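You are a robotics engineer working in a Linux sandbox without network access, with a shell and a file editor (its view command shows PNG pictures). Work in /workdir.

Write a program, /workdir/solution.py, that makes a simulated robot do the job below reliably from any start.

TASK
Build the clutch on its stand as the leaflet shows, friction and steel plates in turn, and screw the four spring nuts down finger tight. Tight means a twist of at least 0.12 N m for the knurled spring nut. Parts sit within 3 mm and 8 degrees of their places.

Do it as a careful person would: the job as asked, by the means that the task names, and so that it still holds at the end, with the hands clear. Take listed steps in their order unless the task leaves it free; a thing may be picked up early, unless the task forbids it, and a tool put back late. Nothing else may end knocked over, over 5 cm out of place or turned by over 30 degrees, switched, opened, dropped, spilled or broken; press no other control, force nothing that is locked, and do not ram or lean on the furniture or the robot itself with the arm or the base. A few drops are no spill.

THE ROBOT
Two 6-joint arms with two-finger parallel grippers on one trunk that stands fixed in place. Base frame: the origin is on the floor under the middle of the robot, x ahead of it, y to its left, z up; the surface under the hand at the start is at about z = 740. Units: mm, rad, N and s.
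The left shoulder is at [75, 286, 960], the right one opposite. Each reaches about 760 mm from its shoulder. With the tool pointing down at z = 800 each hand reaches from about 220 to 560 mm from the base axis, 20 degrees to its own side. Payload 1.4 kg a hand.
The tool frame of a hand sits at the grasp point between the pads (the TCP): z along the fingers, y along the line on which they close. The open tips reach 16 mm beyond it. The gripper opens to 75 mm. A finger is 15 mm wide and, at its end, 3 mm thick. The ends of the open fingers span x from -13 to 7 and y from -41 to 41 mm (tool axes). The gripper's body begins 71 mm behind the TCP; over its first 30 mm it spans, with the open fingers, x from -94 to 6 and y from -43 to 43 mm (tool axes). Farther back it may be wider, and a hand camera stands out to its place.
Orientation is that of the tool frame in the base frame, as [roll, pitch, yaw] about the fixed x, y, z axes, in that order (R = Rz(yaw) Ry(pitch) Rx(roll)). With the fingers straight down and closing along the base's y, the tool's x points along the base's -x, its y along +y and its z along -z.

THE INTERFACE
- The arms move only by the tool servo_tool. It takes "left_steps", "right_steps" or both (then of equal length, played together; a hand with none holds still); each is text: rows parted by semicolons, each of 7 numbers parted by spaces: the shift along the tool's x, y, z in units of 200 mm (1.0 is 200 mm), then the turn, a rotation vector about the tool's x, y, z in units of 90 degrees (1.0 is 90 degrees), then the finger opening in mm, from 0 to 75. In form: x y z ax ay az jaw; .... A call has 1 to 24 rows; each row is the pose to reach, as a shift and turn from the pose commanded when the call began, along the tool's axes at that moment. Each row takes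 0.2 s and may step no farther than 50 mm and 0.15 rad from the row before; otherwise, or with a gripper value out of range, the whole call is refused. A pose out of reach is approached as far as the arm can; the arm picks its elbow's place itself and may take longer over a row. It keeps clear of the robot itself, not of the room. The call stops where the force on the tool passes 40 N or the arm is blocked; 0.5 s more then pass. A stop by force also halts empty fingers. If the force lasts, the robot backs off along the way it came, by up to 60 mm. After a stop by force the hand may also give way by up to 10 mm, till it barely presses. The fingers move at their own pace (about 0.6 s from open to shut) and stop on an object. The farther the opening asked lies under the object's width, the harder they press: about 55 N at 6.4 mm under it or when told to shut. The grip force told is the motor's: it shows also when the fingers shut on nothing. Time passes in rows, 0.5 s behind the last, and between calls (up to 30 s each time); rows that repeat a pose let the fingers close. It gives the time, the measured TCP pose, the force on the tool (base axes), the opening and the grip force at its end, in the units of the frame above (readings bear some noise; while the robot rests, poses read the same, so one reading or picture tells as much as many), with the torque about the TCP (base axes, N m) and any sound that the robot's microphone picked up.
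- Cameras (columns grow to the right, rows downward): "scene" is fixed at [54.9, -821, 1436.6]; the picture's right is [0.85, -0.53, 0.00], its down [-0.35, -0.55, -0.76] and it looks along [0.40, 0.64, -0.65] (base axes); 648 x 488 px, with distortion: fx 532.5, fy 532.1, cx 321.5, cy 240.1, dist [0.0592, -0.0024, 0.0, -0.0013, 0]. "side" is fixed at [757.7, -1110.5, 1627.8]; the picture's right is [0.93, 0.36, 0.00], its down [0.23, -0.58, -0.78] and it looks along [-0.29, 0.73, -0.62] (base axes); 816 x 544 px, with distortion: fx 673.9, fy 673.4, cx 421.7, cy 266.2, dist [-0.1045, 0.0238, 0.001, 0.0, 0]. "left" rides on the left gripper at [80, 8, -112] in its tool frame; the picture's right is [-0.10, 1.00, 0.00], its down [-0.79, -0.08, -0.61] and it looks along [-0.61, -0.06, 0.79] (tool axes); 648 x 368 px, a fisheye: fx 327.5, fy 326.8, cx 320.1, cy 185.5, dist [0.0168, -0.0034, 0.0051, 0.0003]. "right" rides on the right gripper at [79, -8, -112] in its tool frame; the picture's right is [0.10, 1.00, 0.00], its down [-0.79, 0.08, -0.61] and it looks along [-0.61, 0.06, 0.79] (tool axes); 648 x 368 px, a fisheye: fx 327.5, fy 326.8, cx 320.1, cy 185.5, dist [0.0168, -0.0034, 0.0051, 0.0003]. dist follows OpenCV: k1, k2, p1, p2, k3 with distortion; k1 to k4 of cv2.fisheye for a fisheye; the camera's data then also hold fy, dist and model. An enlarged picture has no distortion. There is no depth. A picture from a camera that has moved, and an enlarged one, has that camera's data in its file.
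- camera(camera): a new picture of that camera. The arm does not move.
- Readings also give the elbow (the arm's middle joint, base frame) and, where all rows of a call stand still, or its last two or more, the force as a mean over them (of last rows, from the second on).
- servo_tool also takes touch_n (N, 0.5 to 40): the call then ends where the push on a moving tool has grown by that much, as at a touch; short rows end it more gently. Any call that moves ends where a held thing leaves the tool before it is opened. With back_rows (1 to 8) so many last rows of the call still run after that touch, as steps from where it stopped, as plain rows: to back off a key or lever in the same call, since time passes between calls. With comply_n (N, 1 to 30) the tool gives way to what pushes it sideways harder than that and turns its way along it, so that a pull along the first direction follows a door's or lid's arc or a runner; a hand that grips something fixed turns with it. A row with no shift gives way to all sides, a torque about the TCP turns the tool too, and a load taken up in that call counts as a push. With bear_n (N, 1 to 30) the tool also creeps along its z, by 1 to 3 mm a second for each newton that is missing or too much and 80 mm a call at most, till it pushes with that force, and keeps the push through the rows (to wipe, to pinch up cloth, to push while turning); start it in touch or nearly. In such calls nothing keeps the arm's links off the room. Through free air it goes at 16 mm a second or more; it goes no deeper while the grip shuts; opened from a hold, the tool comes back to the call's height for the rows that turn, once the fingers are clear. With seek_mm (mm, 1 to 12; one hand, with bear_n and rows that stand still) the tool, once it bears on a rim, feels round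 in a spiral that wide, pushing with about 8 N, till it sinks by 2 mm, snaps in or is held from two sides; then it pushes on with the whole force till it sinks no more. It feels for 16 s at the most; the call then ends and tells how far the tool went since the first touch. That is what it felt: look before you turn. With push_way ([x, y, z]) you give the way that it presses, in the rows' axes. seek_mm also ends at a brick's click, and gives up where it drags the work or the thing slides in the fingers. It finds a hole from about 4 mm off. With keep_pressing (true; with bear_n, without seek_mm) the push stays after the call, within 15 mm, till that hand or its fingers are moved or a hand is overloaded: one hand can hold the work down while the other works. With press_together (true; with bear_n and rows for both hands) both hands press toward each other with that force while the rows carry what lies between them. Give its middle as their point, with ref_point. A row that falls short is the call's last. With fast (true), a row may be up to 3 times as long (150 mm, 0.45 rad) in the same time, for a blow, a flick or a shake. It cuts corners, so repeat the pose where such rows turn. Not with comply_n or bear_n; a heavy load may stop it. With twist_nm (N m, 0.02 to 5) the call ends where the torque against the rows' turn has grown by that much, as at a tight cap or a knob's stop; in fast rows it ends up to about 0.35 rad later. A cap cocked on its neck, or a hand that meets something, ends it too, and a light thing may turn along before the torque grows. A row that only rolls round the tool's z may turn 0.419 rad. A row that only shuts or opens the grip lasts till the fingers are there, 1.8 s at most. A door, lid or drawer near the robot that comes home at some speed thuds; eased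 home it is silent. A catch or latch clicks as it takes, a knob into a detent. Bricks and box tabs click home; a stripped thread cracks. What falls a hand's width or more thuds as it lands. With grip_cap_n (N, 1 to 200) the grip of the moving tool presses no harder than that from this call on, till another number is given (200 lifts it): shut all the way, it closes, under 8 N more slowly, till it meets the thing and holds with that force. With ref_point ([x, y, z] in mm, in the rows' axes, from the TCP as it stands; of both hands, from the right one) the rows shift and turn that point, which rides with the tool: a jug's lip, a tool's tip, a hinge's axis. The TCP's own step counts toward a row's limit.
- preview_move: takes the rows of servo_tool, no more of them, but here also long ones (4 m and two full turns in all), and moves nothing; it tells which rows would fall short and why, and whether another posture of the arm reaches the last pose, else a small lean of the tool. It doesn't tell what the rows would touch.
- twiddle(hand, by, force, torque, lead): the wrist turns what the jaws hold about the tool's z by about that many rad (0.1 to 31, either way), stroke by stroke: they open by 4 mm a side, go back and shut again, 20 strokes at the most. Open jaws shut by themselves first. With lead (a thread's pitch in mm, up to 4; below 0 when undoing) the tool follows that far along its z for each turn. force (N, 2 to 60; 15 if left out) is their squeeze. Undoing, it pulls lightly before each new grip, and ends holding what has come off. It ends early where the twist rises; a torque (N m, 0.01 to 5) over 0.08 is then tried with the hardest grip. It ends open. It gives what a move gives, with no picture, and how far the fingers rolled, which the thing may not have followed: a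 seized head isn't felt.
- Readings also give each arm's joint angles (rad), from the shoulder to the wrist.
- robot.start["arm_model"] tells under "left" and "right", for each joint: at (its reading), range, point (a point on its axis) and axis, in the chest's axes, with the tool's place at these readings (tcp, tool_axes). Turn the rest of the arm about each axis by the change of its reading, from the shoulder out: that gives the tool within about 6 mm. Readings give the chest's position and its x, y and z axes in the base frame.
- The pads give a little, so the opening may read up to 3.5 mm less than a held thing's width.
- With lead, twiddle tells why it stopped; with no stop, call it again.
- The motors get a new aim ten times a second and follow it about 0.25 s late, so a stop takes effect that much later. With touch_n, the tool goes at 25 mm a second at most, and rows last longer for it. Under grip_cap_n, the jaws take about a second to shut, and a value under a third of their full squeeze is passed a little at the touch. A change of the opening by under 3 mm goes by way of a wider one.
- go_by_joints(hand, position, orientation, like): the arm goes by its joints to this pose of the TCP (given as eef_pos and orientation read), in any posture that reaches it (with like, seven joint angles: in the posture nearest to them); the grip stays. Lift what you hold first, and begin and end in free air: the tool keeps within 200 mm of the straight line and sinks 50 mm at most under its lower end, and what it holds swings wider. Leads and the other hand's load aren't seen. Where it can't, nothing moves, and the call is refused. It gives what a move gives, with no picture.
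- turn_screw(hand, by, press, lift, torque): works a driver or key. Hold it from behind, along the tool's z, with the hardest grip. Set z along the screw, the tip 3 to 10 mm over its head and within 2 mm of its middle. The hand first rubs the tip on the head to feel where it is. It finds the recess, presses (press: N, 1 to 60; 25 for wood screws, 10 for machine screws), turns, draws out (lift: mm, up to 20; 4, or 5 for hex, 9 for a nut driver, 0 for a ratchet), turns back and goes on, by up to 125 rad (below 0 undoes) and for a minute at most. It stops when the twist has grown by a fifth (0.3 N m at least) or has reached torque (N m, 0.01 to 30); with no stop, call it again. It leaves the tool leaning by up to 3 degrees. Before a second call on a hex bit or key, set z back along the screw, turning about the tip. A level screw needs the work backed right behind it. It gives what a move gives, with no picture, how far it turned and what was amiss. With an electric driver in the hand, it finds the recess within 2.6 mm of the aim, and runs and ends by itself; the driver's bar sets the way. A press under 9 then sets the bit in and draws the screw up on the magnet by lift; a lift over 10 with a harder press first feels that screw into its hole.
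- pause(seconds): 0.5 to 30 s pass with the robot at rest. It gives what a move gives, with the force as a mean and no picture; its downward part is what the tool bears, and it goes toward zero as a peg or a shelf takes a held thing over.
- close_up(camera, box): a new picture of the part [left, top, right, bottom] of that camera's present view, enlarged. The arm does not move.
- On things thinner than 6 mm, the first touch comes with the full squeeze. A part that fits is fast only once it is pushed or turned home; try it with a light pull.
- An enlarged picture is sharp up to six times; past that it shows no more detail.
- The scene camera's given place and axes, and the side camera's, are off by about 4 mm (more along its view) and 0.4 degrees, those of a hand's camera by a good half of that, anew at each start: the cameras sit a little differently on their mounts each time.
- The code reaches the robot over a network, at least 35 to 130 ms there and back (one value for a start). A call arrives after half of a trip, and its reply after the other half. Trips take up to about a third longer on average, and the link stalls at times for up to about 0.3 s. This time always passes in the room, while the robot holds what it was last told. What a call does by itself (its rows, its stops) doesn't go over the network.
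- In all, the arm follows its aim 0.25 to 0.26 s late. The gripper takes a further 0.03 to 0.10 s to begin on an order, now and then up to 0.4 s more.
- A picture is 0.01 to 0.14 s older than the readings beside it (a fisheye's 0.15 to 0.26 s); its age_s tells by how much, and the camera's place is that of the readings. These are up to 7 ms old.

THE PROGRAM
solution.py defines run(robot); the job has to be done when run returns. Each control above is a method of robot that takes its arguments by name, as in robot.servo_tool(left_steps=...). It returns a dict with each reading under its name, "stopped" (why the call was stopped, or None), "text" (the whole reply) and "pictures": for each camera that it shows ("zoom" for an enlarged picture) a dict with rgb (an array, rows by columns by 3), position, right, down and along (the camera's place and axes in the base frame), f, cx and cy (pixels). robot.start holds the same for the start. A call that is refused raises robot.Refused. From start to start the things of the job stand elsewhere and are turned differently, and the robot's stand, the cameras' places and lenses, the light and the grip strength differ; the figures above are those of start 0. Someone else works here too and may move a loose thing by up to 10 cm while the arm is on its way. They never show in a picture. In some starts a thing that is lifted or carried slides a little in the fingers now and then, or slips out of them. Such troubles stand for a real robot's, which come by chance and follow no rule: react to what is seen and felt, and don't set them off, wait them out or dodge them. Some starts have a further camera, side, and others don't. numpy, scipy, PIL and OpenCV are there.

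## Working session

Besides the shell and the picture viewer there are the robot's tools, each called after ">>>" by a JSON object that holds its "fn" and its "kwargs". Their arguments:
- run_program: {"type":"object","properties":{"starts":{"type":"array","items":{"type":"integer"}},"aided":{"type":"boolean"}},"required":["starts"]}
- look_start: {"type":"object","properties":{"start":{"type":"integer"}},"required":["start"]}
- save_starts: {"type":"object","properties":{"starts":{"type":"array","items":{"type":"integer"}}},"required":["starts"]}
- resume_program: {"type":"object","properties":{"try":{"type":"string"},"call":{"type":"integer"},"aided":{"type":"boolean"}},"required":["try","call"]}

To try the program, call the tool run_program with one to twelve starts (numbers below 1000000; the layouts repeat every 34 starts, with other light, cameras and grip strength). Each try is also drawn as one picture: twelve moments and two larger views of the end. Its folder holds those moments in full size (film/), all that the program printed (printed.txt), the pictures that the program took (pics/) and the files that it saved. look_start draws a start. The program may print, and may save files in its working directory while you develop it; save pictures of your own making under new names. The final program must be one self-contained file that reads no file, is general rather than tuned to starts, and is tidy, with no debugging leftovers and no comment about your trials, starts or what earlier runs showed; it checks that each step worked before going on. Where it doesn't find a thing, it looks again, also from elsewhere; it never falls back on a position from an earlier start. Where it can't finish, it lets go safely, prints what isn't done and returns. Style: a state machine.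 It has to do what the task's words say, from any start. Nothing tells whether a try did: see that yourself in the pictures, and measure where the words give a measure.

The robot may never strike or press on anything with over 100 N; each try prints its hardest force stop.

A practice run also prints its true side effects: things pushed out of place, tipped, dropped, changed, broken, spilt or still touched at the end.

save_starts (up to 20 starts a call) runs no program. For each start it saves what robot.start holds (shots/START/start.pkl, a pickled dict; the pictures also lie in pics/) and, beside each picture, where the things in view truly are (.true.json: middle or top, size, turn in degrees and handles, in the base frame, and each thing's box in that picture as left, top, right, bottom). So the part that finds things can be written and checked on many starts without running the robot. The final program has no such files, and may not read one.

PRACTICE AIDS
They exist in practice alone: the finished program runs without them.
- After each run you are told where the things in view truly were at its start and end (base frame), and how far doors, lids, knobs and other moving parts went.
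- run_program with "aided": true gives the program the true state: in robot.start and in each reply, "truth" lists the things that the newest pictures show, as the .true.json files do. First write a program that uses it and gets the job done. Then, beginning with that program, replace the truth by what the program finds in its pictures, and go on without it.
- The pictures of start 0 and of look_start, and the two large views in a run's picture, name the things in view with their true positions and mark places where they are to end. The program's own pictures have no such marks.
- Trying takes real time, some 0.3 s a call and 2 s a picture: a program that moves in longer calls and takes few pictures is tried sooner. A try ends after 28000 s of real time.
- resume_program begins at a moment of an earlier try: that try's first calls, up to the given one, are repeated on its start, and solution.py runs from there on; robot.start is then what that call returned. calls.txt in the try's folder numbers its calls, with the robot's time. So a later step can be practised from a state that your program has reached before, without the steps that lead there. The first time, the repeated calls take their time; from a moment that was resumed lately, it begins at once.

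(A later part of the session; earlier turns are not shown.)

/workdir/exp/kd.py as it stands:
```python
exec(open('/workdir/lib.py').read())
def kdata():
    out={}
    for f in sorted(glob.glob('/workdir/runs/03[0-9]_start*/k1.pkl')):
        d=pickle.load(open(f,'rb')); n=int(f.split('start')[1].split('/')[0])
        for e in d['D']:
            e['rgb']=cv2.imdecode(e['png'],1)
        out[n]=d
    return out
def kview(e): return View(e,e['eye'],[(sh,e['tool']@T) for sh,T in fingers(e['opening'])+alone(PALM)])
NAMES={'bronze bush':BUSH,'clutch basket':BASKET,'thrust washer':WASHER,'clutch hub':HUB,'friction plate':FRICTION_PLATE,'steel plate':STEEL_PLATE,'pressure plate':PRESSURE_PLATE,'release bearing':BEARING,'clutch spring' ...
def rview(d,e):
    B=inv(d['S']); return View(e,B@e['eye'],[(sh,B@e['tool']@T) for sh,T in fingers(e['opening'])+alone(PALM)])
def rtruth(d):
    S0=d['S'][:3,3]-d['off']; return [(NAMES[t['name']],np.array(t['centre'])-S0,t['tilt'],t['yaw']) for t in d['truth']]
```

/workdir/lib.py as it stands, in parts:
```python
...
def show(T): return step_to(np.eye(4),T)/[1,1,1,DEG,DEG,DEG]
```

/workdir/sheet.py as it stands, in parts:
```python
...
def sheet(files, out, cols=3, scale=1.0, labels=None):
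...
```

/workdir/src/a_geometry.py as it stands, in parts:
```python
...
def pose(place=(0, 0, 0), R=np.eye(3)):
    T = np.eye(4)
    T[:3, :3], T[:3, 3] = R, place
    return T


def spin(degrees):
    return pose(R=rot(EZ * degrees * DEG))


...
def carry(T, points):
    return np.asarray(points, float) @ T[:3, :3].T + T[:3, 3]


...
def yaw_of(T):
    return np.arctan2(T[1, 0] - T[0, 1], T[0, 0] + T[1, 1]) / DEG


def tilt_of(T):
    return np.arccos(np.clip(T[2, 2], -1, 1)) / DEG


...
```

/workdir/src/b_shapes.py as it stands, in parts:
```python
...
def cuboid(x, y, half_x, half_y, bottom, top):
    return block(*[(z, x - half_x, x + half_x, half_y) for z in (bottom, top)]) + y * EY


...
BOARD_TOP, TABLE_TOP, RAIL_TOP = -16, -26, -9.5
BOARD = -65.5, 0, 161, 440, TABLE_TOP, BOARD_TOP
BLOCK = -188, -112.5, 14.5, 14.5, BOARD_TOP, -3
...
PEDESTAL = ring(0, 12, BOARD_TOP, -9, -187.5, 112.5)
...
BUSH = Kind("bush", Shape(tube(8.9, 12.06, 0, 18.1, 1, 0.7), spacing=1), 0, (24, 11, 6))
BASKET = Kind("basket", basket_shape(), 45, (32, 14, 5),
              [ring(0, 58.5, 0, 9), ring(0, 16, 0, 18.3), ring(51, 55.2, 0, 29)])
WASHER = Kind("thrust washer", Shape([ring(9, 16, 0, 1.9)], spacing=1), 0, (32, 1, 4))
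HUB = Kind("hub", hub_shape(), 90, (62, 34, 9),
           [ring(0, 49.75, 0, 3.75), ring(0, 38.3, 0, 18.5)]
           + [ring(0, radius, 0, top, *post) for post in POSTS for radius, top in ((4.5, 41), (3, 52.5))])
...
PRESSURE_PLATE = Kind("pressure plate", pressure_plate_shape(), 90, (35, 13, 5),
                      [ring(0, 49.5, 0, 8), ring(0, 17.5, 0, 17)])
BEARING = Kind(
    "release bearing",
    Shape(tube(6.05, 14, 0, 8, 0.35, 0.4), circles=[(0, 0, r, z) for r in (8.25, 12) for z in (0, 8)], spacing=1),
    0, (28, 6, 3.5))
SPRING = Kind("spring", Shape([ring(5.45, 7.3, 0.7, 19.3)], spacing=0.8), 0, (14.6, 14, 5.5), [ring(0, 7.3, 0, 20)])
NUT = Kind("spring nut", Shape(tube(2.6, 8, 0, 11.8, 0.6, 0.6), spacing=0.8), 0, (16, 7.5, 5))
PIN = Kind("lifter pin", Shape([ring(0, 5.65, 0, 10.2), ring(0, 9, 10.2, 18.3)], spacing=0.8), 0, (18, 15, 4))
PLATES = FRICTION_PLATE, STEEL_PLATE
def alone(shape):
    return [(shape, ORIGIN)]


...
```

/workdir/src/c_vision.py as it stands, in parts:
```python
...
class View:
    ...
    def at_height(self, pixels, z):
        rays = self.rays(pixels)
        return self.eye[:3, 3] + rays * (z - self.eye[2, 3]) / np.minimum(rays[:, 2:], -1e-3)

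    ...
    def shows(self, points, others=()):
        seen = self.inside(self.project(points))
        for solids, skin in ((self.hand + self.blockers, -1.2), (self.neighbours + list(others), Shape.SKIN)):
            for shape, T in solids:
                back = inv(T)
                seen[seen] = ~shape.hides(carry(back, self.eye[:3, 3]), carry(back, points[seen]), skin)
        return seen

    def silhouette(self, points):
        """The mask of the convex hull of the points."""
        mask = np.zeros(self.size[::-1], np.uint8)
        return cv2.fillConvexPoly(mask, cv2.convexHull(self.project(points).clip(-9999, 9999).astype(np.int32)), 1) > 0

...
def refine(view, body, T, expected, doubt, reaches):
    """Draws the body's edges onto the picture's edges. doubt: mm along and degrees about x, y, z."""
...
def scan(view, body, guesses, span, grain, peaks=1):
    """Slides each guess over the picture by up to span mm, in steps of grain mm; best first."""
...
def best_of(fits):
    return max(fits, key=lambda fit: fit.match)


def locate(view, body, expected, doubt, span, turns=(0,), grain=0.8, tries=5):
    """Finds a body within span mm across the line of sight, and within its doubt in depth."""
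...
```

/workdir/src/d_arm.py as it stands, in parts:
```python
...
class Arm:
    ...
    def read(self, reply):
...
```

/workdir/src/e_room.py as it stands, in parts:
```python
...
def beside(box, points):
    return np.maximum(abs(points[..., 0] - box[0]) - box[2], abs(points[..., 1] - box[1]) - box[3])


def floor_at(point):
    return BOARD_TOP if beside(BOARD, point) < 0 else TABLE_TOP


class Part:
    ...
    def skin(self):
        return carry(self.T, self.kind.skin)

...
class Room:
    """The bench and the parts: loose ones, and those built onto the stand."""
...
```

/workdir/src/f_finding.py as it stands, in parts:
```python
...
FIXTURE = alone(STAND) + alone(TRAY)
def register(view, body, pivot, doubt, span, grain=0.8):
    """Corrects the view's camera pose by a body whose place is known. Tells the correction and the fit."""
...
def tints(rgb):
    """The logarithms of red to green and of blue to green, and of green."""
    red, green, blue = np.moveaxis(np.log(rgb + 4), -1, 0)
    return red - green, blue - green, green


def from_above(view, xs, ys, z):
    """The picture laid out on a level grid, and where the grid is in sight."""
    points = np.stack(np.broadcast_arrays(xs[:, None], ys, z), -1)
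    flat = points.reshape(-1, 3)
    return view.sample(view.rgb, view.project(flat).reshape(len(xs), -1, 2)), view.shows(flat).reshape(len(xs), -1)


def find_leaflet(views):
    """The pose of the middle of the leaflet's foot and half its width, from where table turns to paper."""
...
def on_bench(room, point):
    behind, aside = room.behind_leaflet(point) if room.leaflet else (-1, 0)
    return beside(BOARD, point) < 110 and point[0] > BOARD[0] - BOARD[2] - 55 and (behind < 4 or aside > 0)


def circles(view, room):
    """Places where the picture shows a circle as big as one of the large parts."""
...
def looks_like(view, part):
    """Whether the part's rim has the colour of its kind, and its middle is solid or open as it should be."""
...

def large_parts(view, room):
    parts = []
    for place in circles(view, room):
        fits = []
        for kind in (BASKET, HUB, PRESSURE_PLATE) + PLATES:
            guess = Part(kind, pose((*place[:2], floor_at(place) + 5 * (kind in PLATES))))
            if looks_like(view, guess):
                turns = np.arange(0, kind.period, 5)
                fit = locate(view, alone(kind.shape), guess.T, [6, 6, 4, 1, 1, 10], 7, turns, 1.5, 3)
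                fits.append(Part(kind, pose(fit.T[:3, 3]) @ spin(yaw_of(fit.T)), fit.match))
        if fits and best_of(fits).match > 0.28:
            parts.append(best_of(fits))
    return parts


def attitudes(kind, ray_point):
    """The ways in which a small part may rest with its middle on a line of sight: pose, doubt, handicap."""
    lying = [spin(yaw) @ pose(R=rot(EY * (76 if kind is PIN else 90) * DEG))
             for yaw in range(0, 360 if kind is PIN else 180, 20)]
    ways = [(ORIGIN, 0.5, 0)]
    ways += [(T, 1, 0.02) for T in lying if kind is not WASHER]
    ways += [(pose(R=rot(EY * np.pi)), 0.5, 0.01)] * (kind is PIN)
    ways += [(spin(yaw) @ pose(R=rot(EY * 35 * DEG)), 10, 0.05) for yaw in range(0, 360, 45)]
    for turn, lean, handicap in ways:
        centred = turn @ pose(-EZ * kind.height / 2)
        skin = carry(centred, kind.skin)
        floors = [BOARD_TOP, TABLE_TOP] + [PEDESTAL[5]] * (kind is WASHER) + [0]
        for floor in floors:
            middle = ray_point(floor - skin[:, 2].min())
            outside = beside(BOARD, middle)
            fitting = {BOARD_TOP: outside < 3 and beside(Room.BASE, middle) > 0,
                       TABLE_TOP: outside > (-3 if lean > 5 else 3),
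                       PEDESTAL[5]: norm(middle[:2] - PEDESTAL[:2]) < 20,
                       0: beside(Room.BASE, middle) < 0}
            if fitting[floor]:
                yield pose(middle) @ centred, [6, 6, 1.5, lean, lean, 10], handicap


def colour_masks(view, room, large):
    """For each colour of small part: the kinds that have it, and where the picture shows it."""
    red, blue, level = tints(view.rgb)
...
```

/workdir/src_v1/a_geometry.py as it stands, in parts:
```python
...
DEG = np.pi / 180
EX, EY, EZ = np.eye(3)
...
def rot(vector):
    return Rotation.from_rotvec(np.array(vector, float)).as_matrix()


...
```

View /workdir/v/s.png

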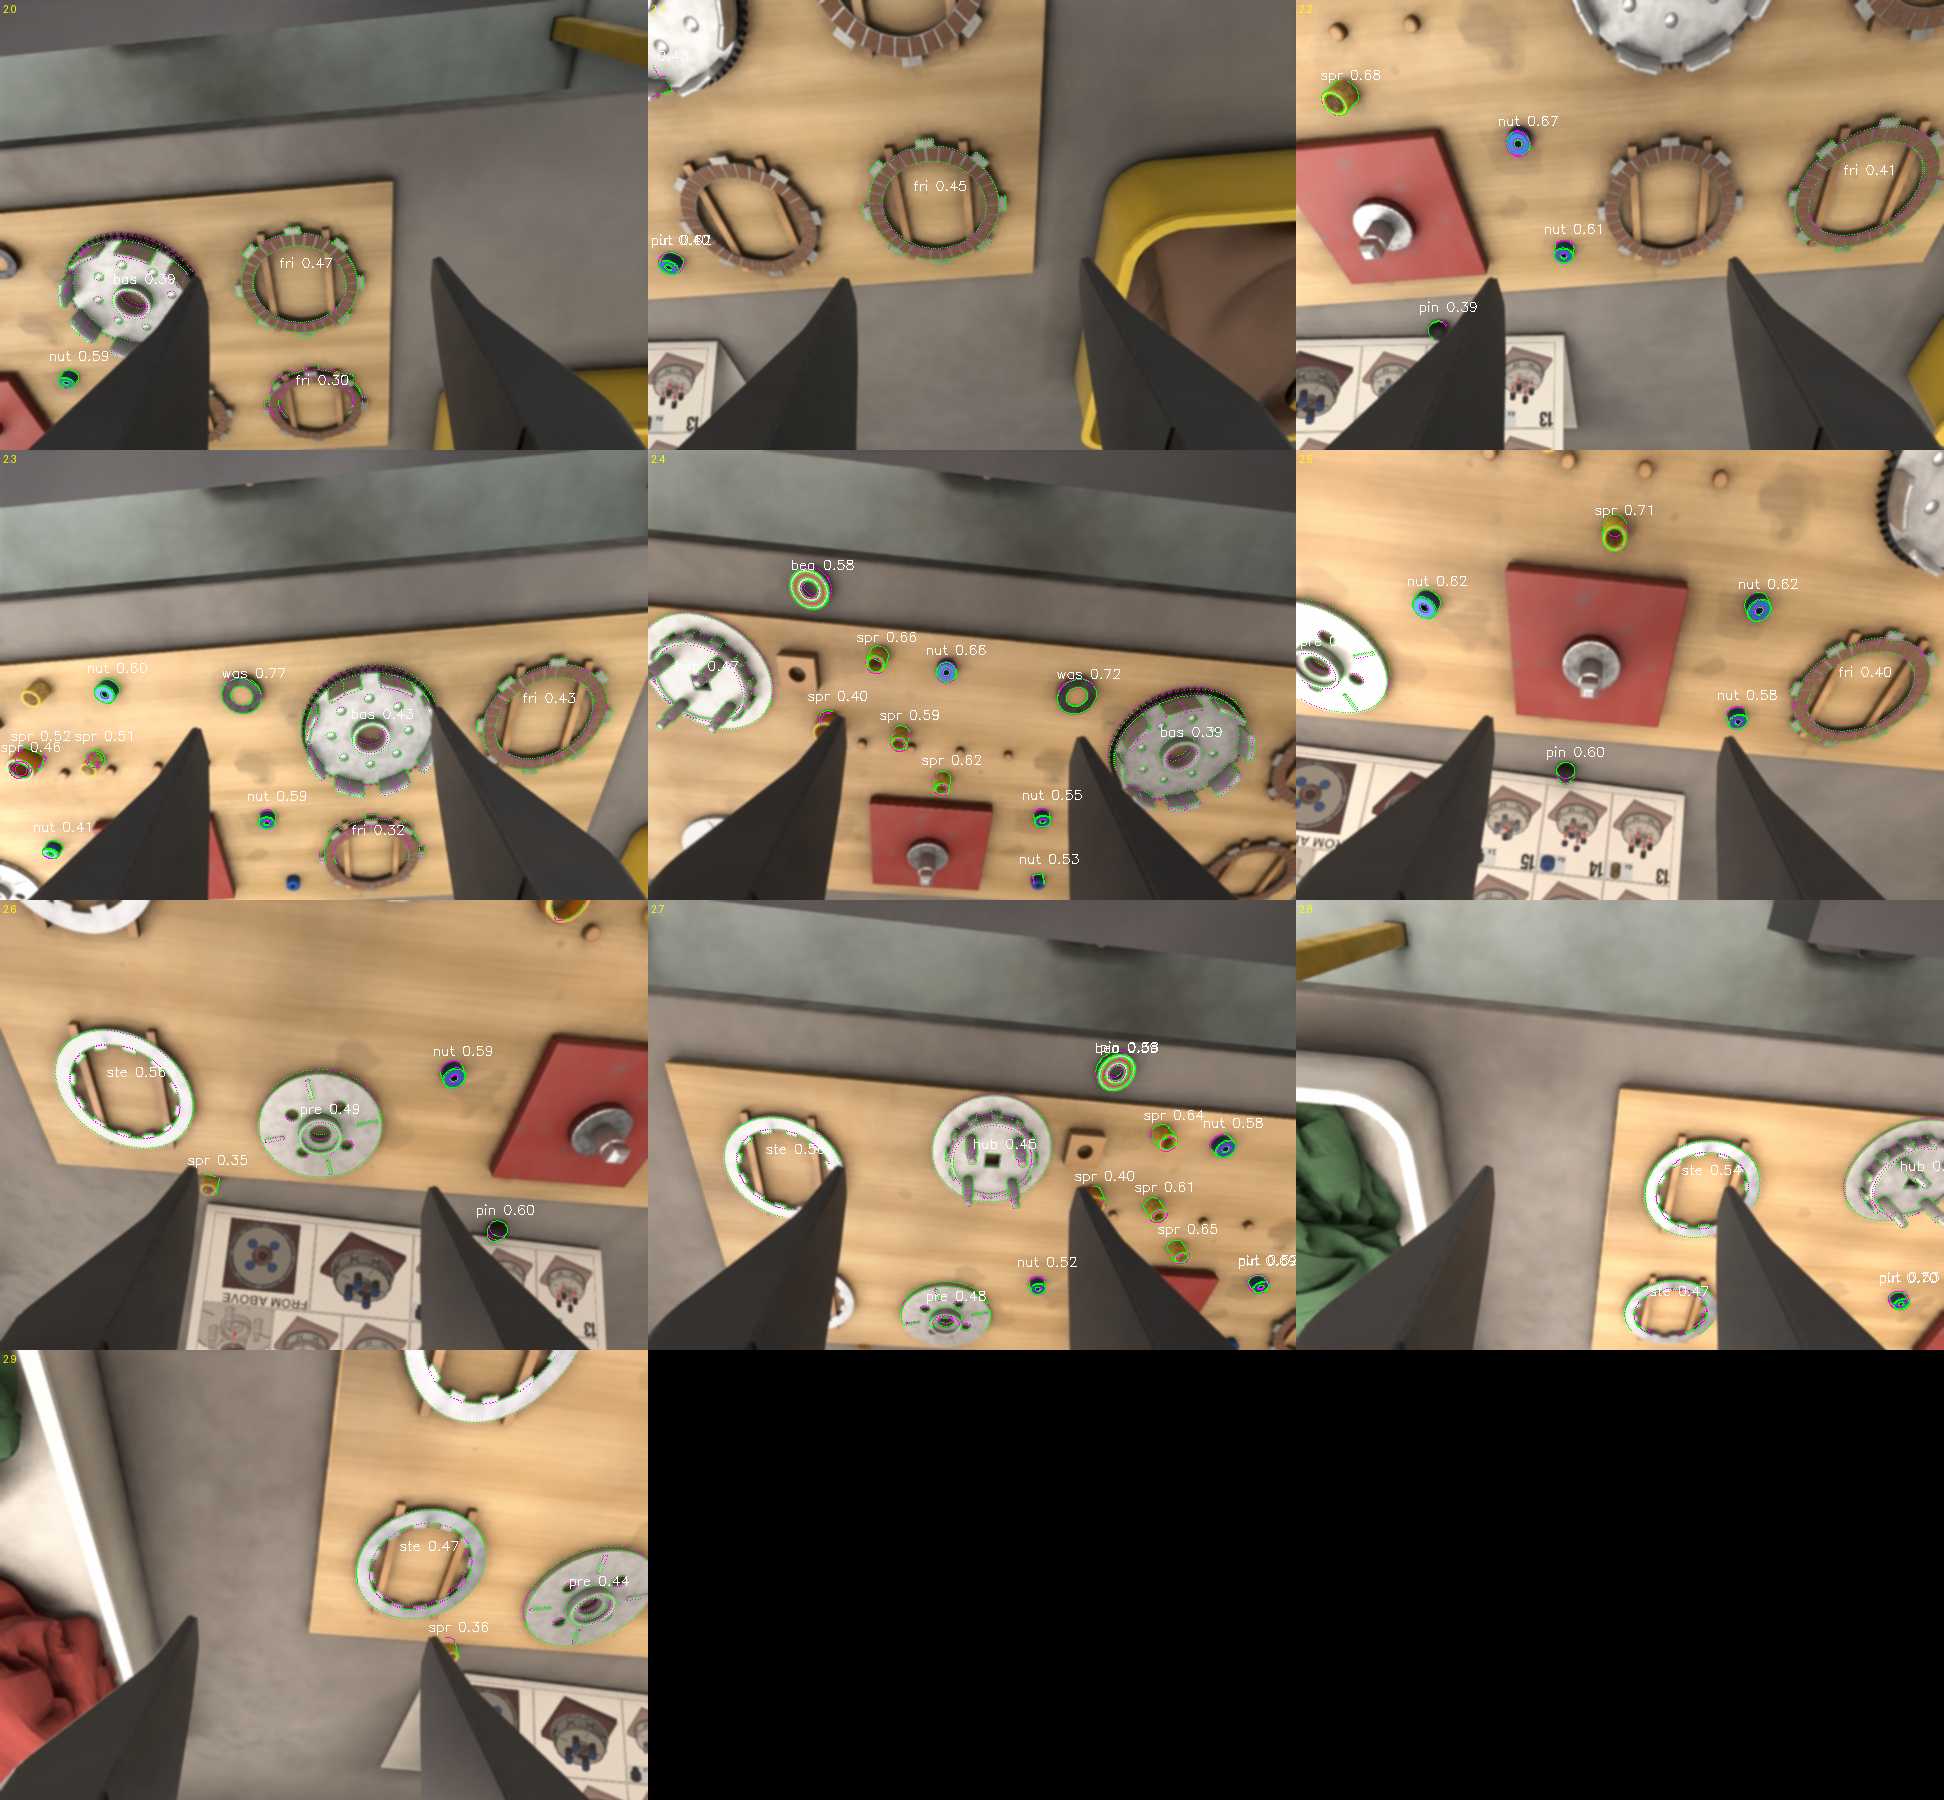

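```bash
cd /workdir; cat > exp/v8.py <<'E'
exec(open('/workdir/exp/kd.py').read())
K=kdata(); ims=[];lab=[]; room=Room()
for n,d in K.items():
    for k,e in enumerate(d['D']):
        if e['tag']=='close' and (e['t']['name'][0] in 'bl' or e['t']['tilt']>5):
            v=rview(d,e); M,sc=colour_masks(v,room,[]); im=v.rgb*.6
            for (_,m),c in zip(M,((0,0,255),(255,255,0),(255,0,0),(0,255,0))): im[m]=im[m]*.7+np.array(c)*.5
            ims.append(im[174:474,174:474].clip(0,255).astype(np.uint8)); lab.append('%d.%d'%(n,k))
sheet(ims,'v/s.png',8,0.7,lab)
d=K[2]; v=rview(d,d['D'][2]); print(circles(v,room))
for p in circles(v,room): print(p,[looks_like(v,Part(k,pose([*p[:2],-11]))) for k in (BASKET,HUB,PRESSURE_PLATE)+PLATES])
E
python3 exp/v8.py
```

```text
[array([ -6., 216., -10.]), array([  0., 350., -10.])]
[ -6. 216. -10.] [np.False_, np.False_, np.False_, True, np.False_]
[  0. 350. -10.] [np.False_, np.False_, np.False_, True, np.False_]
```

View /workdir/v/s.png

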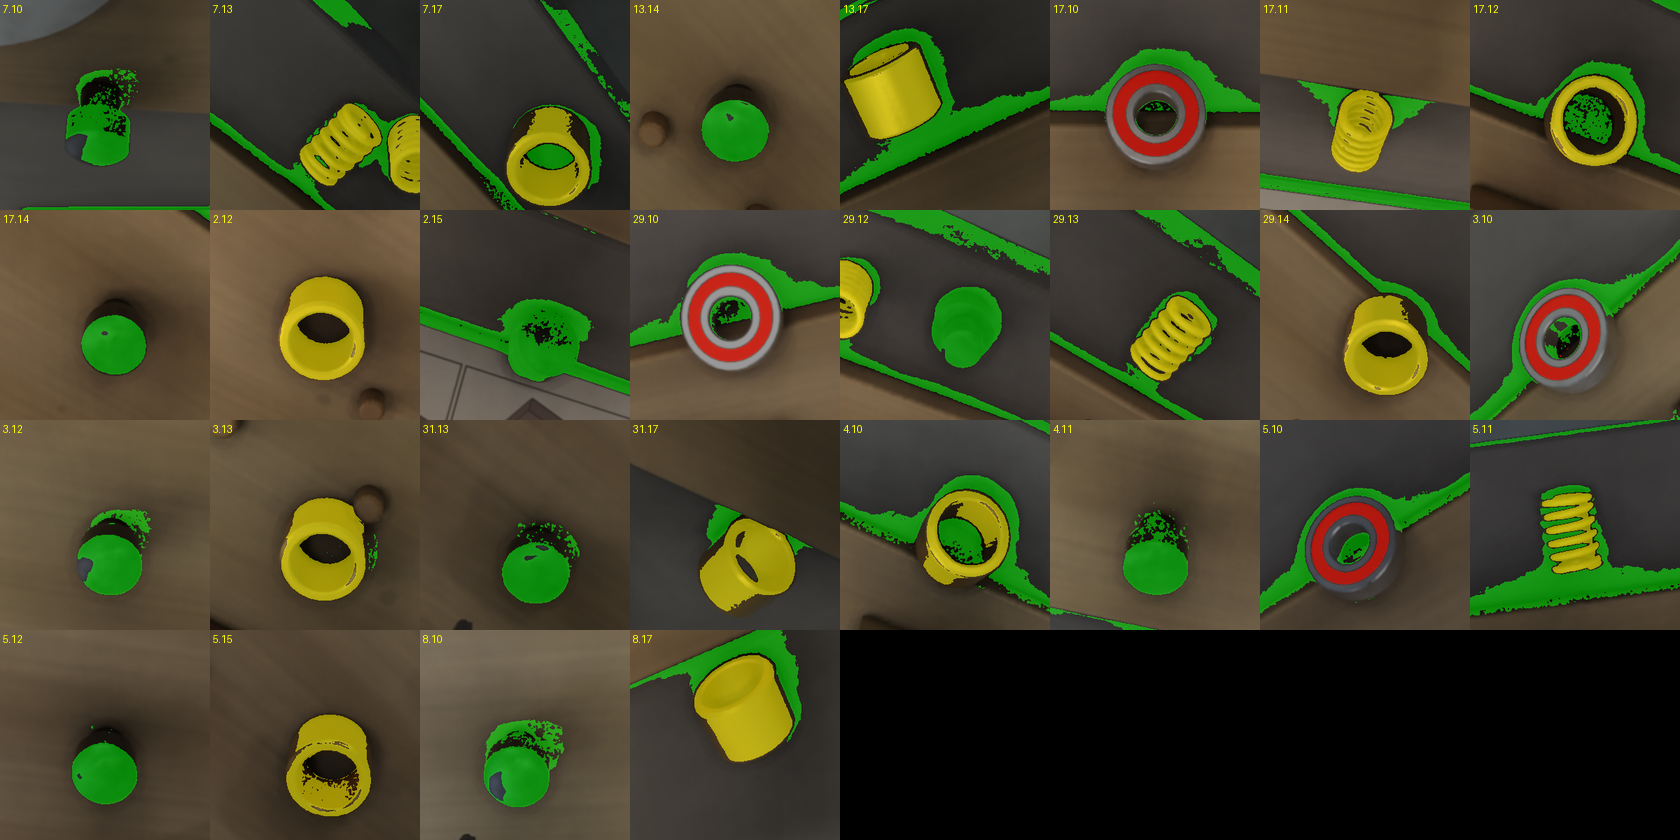

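```bash
cd /workdir; cat > exp/v9.py <<'E'
exec(open('/workdir/exp/kd.py').read())
K=kdata(); d=K[2]; v=rview(d,d['D'][2]); c=v.at_height([[324,170]],-16)[0]; C,f=register(v,FIXTURE,c,[10,10,4,1,1,1.5],25,1.5); print(show(C),f.match, circles(v,Room()))
xs, ys, z = np.arange(-140.0, 140, 2), np.arange(60.0, 460, 2), BOARD_TOP + 6
rgb, seen = from_above(v, xs, ys, z)
tone = 8 * np.sqrt(rgb + 6)
gx, gy = cv2.Sobel(tone, -1, 0, 1) / 4, cv2.Sobel(tone, -1, 1, 0) / 4
slope = np.sqrt((gx ** 2 + gy ** 2).sum(2))
weight = cv2.erode(seen.astype(np.float32), None) / (slope + 1) / (slope + 12)
dx, dy = np.mgrid[-32:33, -32:33] * 2.0
angle= 2 * np.arctan2(dy, dx); ims=[rgb.clip(0,255).astype(np.uint8)]
for radius in (39.6,49.5, 58):
    band = np.exp(-0.5 * ((np.hypot(dx, dy) - radius) / 1.8) ** 2)
    parts = ((gx ** 2 - gy ** 2, np.cos(angle)), (2 * gx * gy, np.sin(angle)))
    s=sum(cv2.filter2D(g.sum(2) * weight, -1, band * k / band.sum()) for g, k in parts); ims.append(np.dstack([(s*500).clip(0,255).astype(np.uint8)]*3)); print(s.max())
sheet(ims,'v/s.png',2,3)
E
python3 exp/v9.py
```

```text
[10.57  0.85  0.99 -0.42 -0.92  0.92] 0.4886039848546829 [array([  0., 216., -10.]), array([  4., 352., -10.])]
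0.34116185
0.3104815
0.30151168
```

View /workdir/v/s.png

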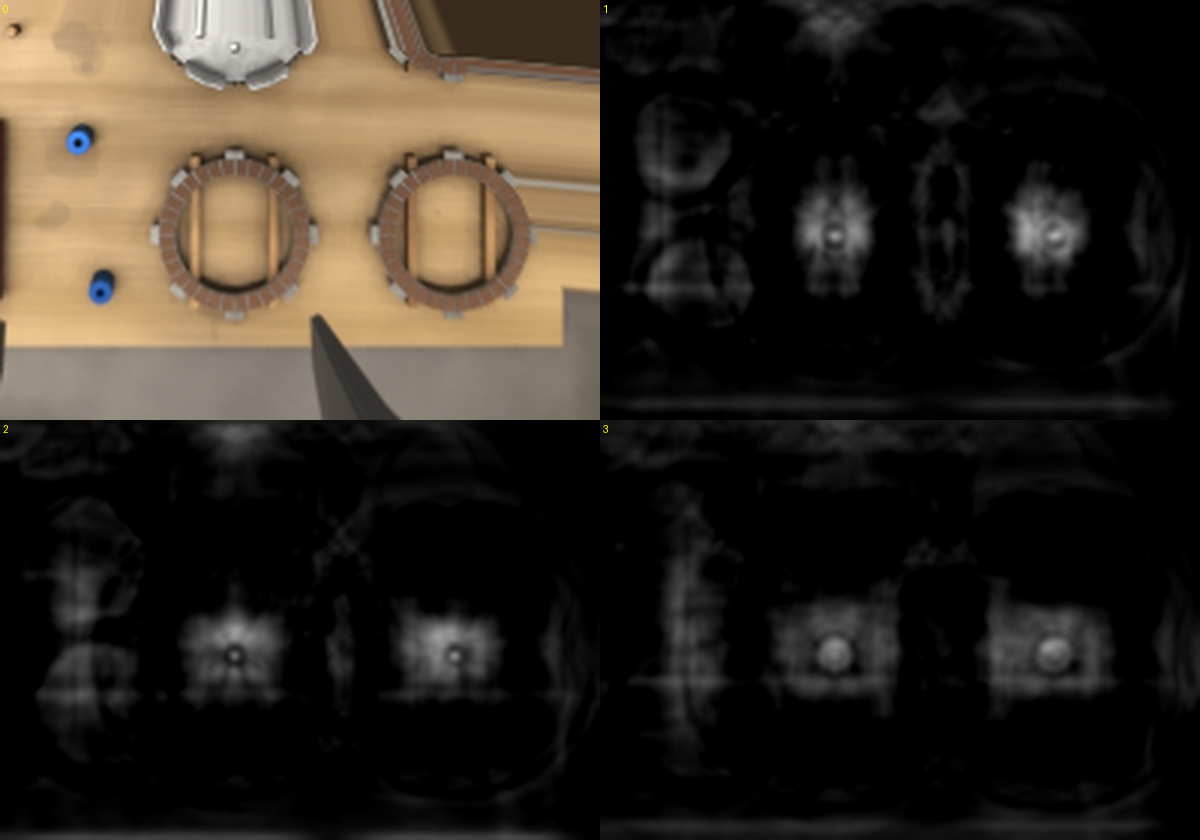

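```bash
cd /workdir; python3 - <<'E'
p='src/f_finding.py'; s=open(p).read()
a=s.index('def large_parts('); 
s=s[:a]+'''def large_parts(view, room):
    parts = []
    for place in circles(view, room):
        rough = []
        for kind in (BASKET, HUB, PRESSURE_PLATE) + PLATES:
            guess = pose((*place[:2], floor_at(place) + 5 * (kind in PLATES)))
            fits = scan(view, alone(kind.shape), [guess @ spin(a) for a in range(0, kind.period, 5)], 22, 1.5)
            rough += [Part(kind, fit.T, fit.match) for fit in fits[:1] if looks_like(view, Part(kind, fit.T))]
        found = []
        for part in sorted(rough, key=lambda part: -part.match)[:2]:
            expected = rested(view, part, floor_at(part.middle) + 5 * (part.kind in PLATES))
            fit = locate(view, alone(part.kind.shape), expected, [5, 5, 4, 1, 1, 5], 5, (-3, 3), 1, 3)
            found.append(Part(part.kind, pose(fit.T[:3, 3]) @ spin(yaw_of(fit.T)), fit.match))
        if found and best_of(found).match > 0.28:
            parts.append(best_of(found))
    return parts


def rested(view, part, floor):
    """The part's pose after sliding along the line of sight till its lowest point is at floor."""
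    sight = part.middle - view.eye[:3, 3]
    return pose(sight * (floor - part.skin[:, 2].min()) / sight[2]) @ part.T


def support(kind, middle, leaning):
    """The height of what a small part with its middle there would rest on."""
    if beside(Room.BASE, middle) < 0:
        return 0
    if kind is WASHER and norm(middle[:2] - PEDESTAL[:2]) < 20:
        return PEDESTAL[5]
    return BOARD_TOP if beside(BOARD, middle) < (-2 if leaning else 3) else TABLE_TOP


def attitudes(kind, view, pixel):
    """The ways in which a small part seen at a pixel may rest: its pose, doubt and handicap."""
    ways = [(0, 0, 0.5, 0)] + [(0, 180, 0.5, 0.02)] * (kind is PIN)
    if kind is not WASHER:
        ways += [(yaw, 76 if kind is PIN else 90, 1, 0.02) for yaw in range(0, 360 if kind is PIN else 180, 20)]
    ways += [(yaw, 35, 10, 0.05) for yaw in range(0, 360, 45) if kind is not PIN]
    for yaw, tilt, lean, handicap in ways:
        centred = spin(yaw) @ pose(R=rot(EY * tilt * DEG)) @ pose(-EZ * kind.height / 2)
        for floor in (TABLE_TOP, BOARD_TOP, PEDESTAL[5], 0):
            middle = view.at_height(pixel, floor - carry(centred, kind.skin)[:, 2].min())[0]
            if support(kind, middle, lean > 1) == floor:
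                yield pose(middle) @ centred, [6, 6, 1.5, lean, lean, 10], handicap


def explain(view, kinds, blob, clear):
    """The small part that best accounts for a patch of colour."""
    def merit(kind, fit, handicap):
        hull = view.silhouette(carry(fit.T, kind.skin)) & clear
        return (fit.match + (hull & blob).sum() / (hull | blob).sum()) / 2 - handicap

    guesses = [(merit(kind, fit, handicap), kind, fit.T, expected, doubt, handicap)
               for kind in kinds for expected, doubt, handicap in attitudes(kind, view, np.argwhere(blob).mean(0)[::-1])
               for fit in scan(view, alone(kind.shape), [expected], 7, 0.5)]
    guesses.sort(key=lambda guess: -guess[0])
    parts = []
    for _, kind, T, expected, doubt, handicap in guesses[:5] + [guess for guess in guesses[5:] if not guess[5]]:
        fit = refine(view, alone(kind.shape), T, expected, doubt, (5, 3, 2))
        parts.append(Part(kind, fit.T, merit(kind, fit, handicap)))
    return best_of(parts) if parts else None


def colour_masks(view, scale):
    """For each colour of small part: its kinds, where the picture shows it, and whether larger things have it too."""
    red, blue, level = tints(view.rgb)
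    small = cv2.resize((level * 40).astype(np.uint8), None, fx=0.25, fy=0.25, interpolation=cv2.INTER_AREA)
    shade = cv2.resize(cv2.medianBlur(small, 2 * int(7 * scale) + 1), tuple(view.size)) / 40 - level
    return [([NUT], blue - red > 0.55, False),
            ([SPRING, BUSH], (blue < -0.6) & (red < 0.35 - blue / 5), False),
            ([BEARING], (red > 0.36) & (blue > -0.7) & (red + blue / 2 > 0.2), True),
            ([PIN, WASHER], (shade > 0.9) | (shade > 0.4) & (red < 0.1) & (blue > -0.12), True)]


def small_parts(view, room, large):
    def disc(radius):
        return cv2.getStructuringElement(cv2.MORPH_ELLIPSE, (2 * int(radius * scale) + 1,) * 2)

    def outside(solids, margin):
        masks = [view.silhouette(points) for points in solids]
        return cv2.dilate(np.any(masks, 0).astype(np.uint8), disc(margin)) == 0

    scale = view.scale(view.at_height(view.size * (0.5, 0.3), BOARD_TOP)[0])
    clear = outside([carry(T, shape.creases[:, :3]) for shape, T in view.hand[:2]], 1.5)
    parts = []
    for kinds, mask, common in colour_masks(view, scale):
        if common:
            mask &= outside([part.skin for part in large + room.built + parts] + [cuboid(*Room.BASE), cuboid(*BLOCK)], 3)
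        mask = cv2.morphologyEx((mask & clear).astype(np.uint8), cv2.MORPH_CLOSE, disc(1.2))
        cv2.drawContours(mask, cv2.findContours(mask, cv2.RETR_EXTERNAL, cv2.CHAIN_APPROX_SIMPLE)[0], -1, 1, -1)
        count, labels = cv2.connectedComponents(cv2.morphologyEx(mask, cv2.MORPH_OPEN, disc(3.5)))
        for blob in [labels == k for k in range(1, count)]:
            while blob.any():
                place = view.at_height(np.argwhere(blob).mean(0)[::-1], BOARD_TOP)[0]
                if not on_bench(room, place) or not 90 < blob.sum() / view.scale(place) ** 2 < 1800:
                    break
                part = explain(view, kinds, blob, clear)
                if part is None or part.match < 0.35 or not view.silhouette(part.skin)[blob].any():
                    break
                parts.append(part)
                rest = blob & ~view.silhouette(part.skin)
                blob = cv2.morphologyEx(rest.astype(np.uint8), cv2.MORPH_OPEN, disc(3.5)) > 0
    return parts


def detect(view, room):
    """The loose parts in a picture. The less of a part is in sight, and the farther off, the less it counts."""
    view.neighbours = []
    large = large_parts(view, room)
    view.neighbours = FIXTURE
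    small = [part for part in small_parts(view, room, large) if norm(part.middle[:2]) > 60 or part.middle[2] < 12]
    view.neighbours = []
    for part in large + small:
        part.match *= (0.5 + view.shows(part.skin).mean() / 2) * min(1, view.scale(part.middle) / 1.4) ** 0.3
    return large + small


def distinct(parts):
    """The likeliest of the parts, such that no two are in one place."""
    kept = []
    for part in sorted(parts, key=lambda part: -part.match):
        if all(norm((part.middle - other.middle)[:2]) > 0.8 * (part.kind.radius + other.kind.radius)
               or part.kind.large != other.kind.large and {part.kind, other.kind}.isdisjoint((PIN, BEARING))
               for other in kept):
            kept.append(part)
    return kept
'''
open(p,'w').write(s)
E
cat > exp/v7.py <<'E'
exec(open('/workdir/exp/kd.py').read())
K=kdata(); ims=[];lab=[]
def compare(tag,P,TR,all=False):
    seen=set()
    for p in P:
        i=np.argmin([norm(t[1][:2]-p.middle[:2]) for t in TR]); t=TR[i]; e=p.middle-t[1]
        good=t[0] is p.kind and norm(e[:2])<12
        if good: seen.add(i)
        if all or (not good and p.kind is not NUT) or (good and (abs(min(t[2],180-t[2] if p.kind is not PIN else 180)-min(tilt_of(p.T),180-tilt_of(p.T) if p.kind is not PIN else 180))>15 or norm(e)>6)): print('  ',tag,'ok ' if good else 'BAD',p.kind.name,'%.2f'%p.match,p.middle,'tilt %.0f'%tilt_of(p.T),'|',t[0].name,e,t[2])
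    return seen
for n in map(int,sys.argv[1:]):
    d=K[n]; room=Room(); V=[]; TR=rtruth(d); t0=time.time()
    for k,e in enumerate(d['D']):
        if e['tag']!='survey': continue
        v=rview(d,e); c=v.at_height([[324,170]],-16)[0]; C,f=register(v,FIXTURE,c,[10,10,4,1,1,1.5],25,1.5); V.append(v)
    room.leaflet=find_leaflet(V); print(n,'leaflet',show(room.leaflet[0])[[0,1,5]],round(room.leaflet[1]))
    P=distinct([p for v in V for p in detect(v,room)]); seen=compare('',P,TR)
    print('  missed',[(t[0].name,t[1]) for i,t in enumerate(TR) if i not in seen],'nuts',[(p.middle.round().tolist(),round(tilt_of(p.T)),round(p.match,2)) for p in P if p.kind is NUT],'pin',[round(p.match,2) for p in P if p.kind is PIN],round(time.time()-t0))
E
(python3 exp/v7.py 2 3 4 5 7 > v/a.txt & python3 exp/v7.py 8 13 17 29 31 > v/b.txt; wait); cat v/a.txt v/b.txt | sed 's/np.float64//g'
```

```text
2 leaflet [156.19 -93.89  -4.  ] 227
    BAD spring 0.49 [-142.01  -84.93   -8.62] tilt 91 | bush [-5.01  8.07 -1.62] 0
    BAD spring 0.43 [-135.05  -95.81   -4.38] tilt 43 | bush [ 1.95 -2.81  2.62] 0
  missed [('bush', array([-137.,  -93.,   -7.])), ('spring', array([ 104., -306.,  -16.]))] nuts [([-47.0, 112.0, -7.0], 29, (0.66)), ([-200.0, 4.0, -6.0], 26, (0.64)), ([-25.0, -119.0, -10.0], 0, (0.61)), ([50.0, 127.0, -10.0], 0, (0.58))] pin [(0.57)] 19
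3 leaflet [172.28 -63.23   7.  ] 232
    BAD bush 0.21 [ 40.09 503.54 -13.5 ] tilt 40 | friction plate [ 27.09 143.54  -5.5 ] 0
  missed [] nuts [([-218.0, 62.0, -10.0], 0, (0.68)), ([-216.0, -30.0, -10.0], 0, (0.66)), ([14.0, 97.0, -11.0], 0, (0.66)), ([109.0, 202.0, -21.0], 0, (0.57))] pin [(0.69)] 18
4 leaflet [129.71 -77.98   2.  ] 228
    BAD bush 0.25 [ 28.23 503.11 -12.59] tilt 37 | friction plate [ 15.23 143.11  -4.59] 0
  missed [] nuts [([-103.0, -60.0, -10.0], 0, (0.68)), ([18.0, 133.0, -10.0], 0, (0.61)), ([-260.0, 240.0, -19.0], 89, (0.6)), ([-238.0, 82.0, -18.0], 90, (0.57))] pin [(0.7)] 19
5 leaflet [157.48  63.95   3.  ] 232
    ok  spring 0.51 [-243.57 -176.48  -16.1 ] tilt 0 | spring [ 0.43 -0.48  2.9 ] 90
    BAD lifter pin 0.33 [-119.81  267.08   -7.63] tilt 75 | basket [23.19 52.08 -5.63] 0
  missed [] nuts [([-242.0, 25.0, -20.0], 0, (0.76)), ([-86.0, -0.0, -10.0], 0, (0.71)), ([-114.0, -36.0, -10.0], 0, (0.63)), ([-258.0, 66.0, -20.0], 0, (0.38))] pin [(0.72), (0.33)] 18
7 leaflet [161.84  -9.34   8.  ] 233
    BAD lifter pin 0.62 [ 107.57 -164.04  -18.03] tilt 0 | lifter pin [ 21.57  15.96 -12.03] 0
    BAD lifter pin 0.50 [ 101.35 -189.71  -17.23] tilt 0 | lifter pin [ 15.35  -9.71 -11.23] 0
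  missed [] nuts [([-241.0, 246.0, -20.0], 0, (0.7)), ([-248.0, -260.0, -20.0], 0, (0.7)), ([-1.0, -92.0, -11.0], 0, (0.61)), ([-156.0, -92.0, -10.0], 0, (0.57))] pin [(0.62), (0.5), (0.39)] 17
8 leaflet [176.36 -22.27  -7.  ] 225
    ok  basket 0.39 [-123.17  212.3     3.29] tilt 0 | basket [-3.17 -2.7   5.29] 0
  missed [('release bearing', array([-129.,  -91.,  -12.]))] nuts [([-31.0, -85.0, -10.0], 0, (0.69)), ([55.0, -107.0, -11.0], 0, (0.65)), ([-253.0, -67.0, -17.0], 31, (0.56)), ([-260.0, -199.0, -20.0], 0, (0.49))] pin [(0.72)] 17
13 leaflet [156. -60.   0.] 228
    ok  basket 0.42 [-146.17  211.23    1.55] tilt 0 | basket [-3.17 -3.77  3.55] 0
    BAD bush 0.24 [ 42.77 501.23 -13.77] tilt 42 | friction plate [ 29.77 141.23  -5.77] 0
  missed [] nuts [([-257.0, 202.0, -20.0], 0, (0.75)), ([-48.0, -117.0, -10.0], 0, (0.69)), ([-106.0, -109.0, -10.0], 0, (0.67)), ([-132.0, -41.0, -10.0], 0, (0.63))] pin [(0.7)] 21
17 leaflet [170.32   6.05  -1.  ] 224
    BAD spring 0.63 [ 99.93 233.13 -15.81] tilt 0 | spring [ 9.93  7.13 -9.81] 0
    ok  spring 0.60 [100.   220.35 -15.81] tilt 0 | spring [10.   -5.65 -9.81] 0
  missed [] nuts [([-260.0, 260.0, -16.0], 21, (0.74)), ([-246.0, 53.0, -20.0], 0, (0.71)), ([-220.0, -280.0, -10.0], 0, (0.67)), ([74.0, 94.0, -11.0], 0, (0.54))] pin [(0.71)] 20
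29 leaflet [174.39 -23.48 -12.  ] 233
    ok  release bearing 0.55 [-230.22 -340.06  -21.97] tilt 0 | release bearing [ 0.78 -2.06 -6.97] 35
    BAD spring 0.54 [-218.49  -28.69   -8.72] tilt 90 | bush [ 2.51 -0.69 -1.72] 0
  missed [('bush', array([-221.,  -28.,   -7.]))] nuts [([-64.0, -258.0, -6.0], 23, (0.67)), ([-77.0, 99.0, -10.0], 0, (0.63)), ([21.0, 121.0, -10.0], 0, (0.57)), ([-146.0, -91.0, -11.0], 0, (0.55))] pin [(0.37)] 16
31 leaflet [159.4  -83.27   5.  ] 230
  missed [] nuts [([-253.0, -50.0, -16.0], 20, (0.69)), ([-148.0, -123.0, -10.0], 0, (0.59)), ([98.0, -183.0, -20.0], 0, (0.58)), ([72.0, -84.0, -11.0], 0, (0.57)), ([98.0, -169.0, -20.0], 0, (0.56))] pin [(0.67)] 17
```

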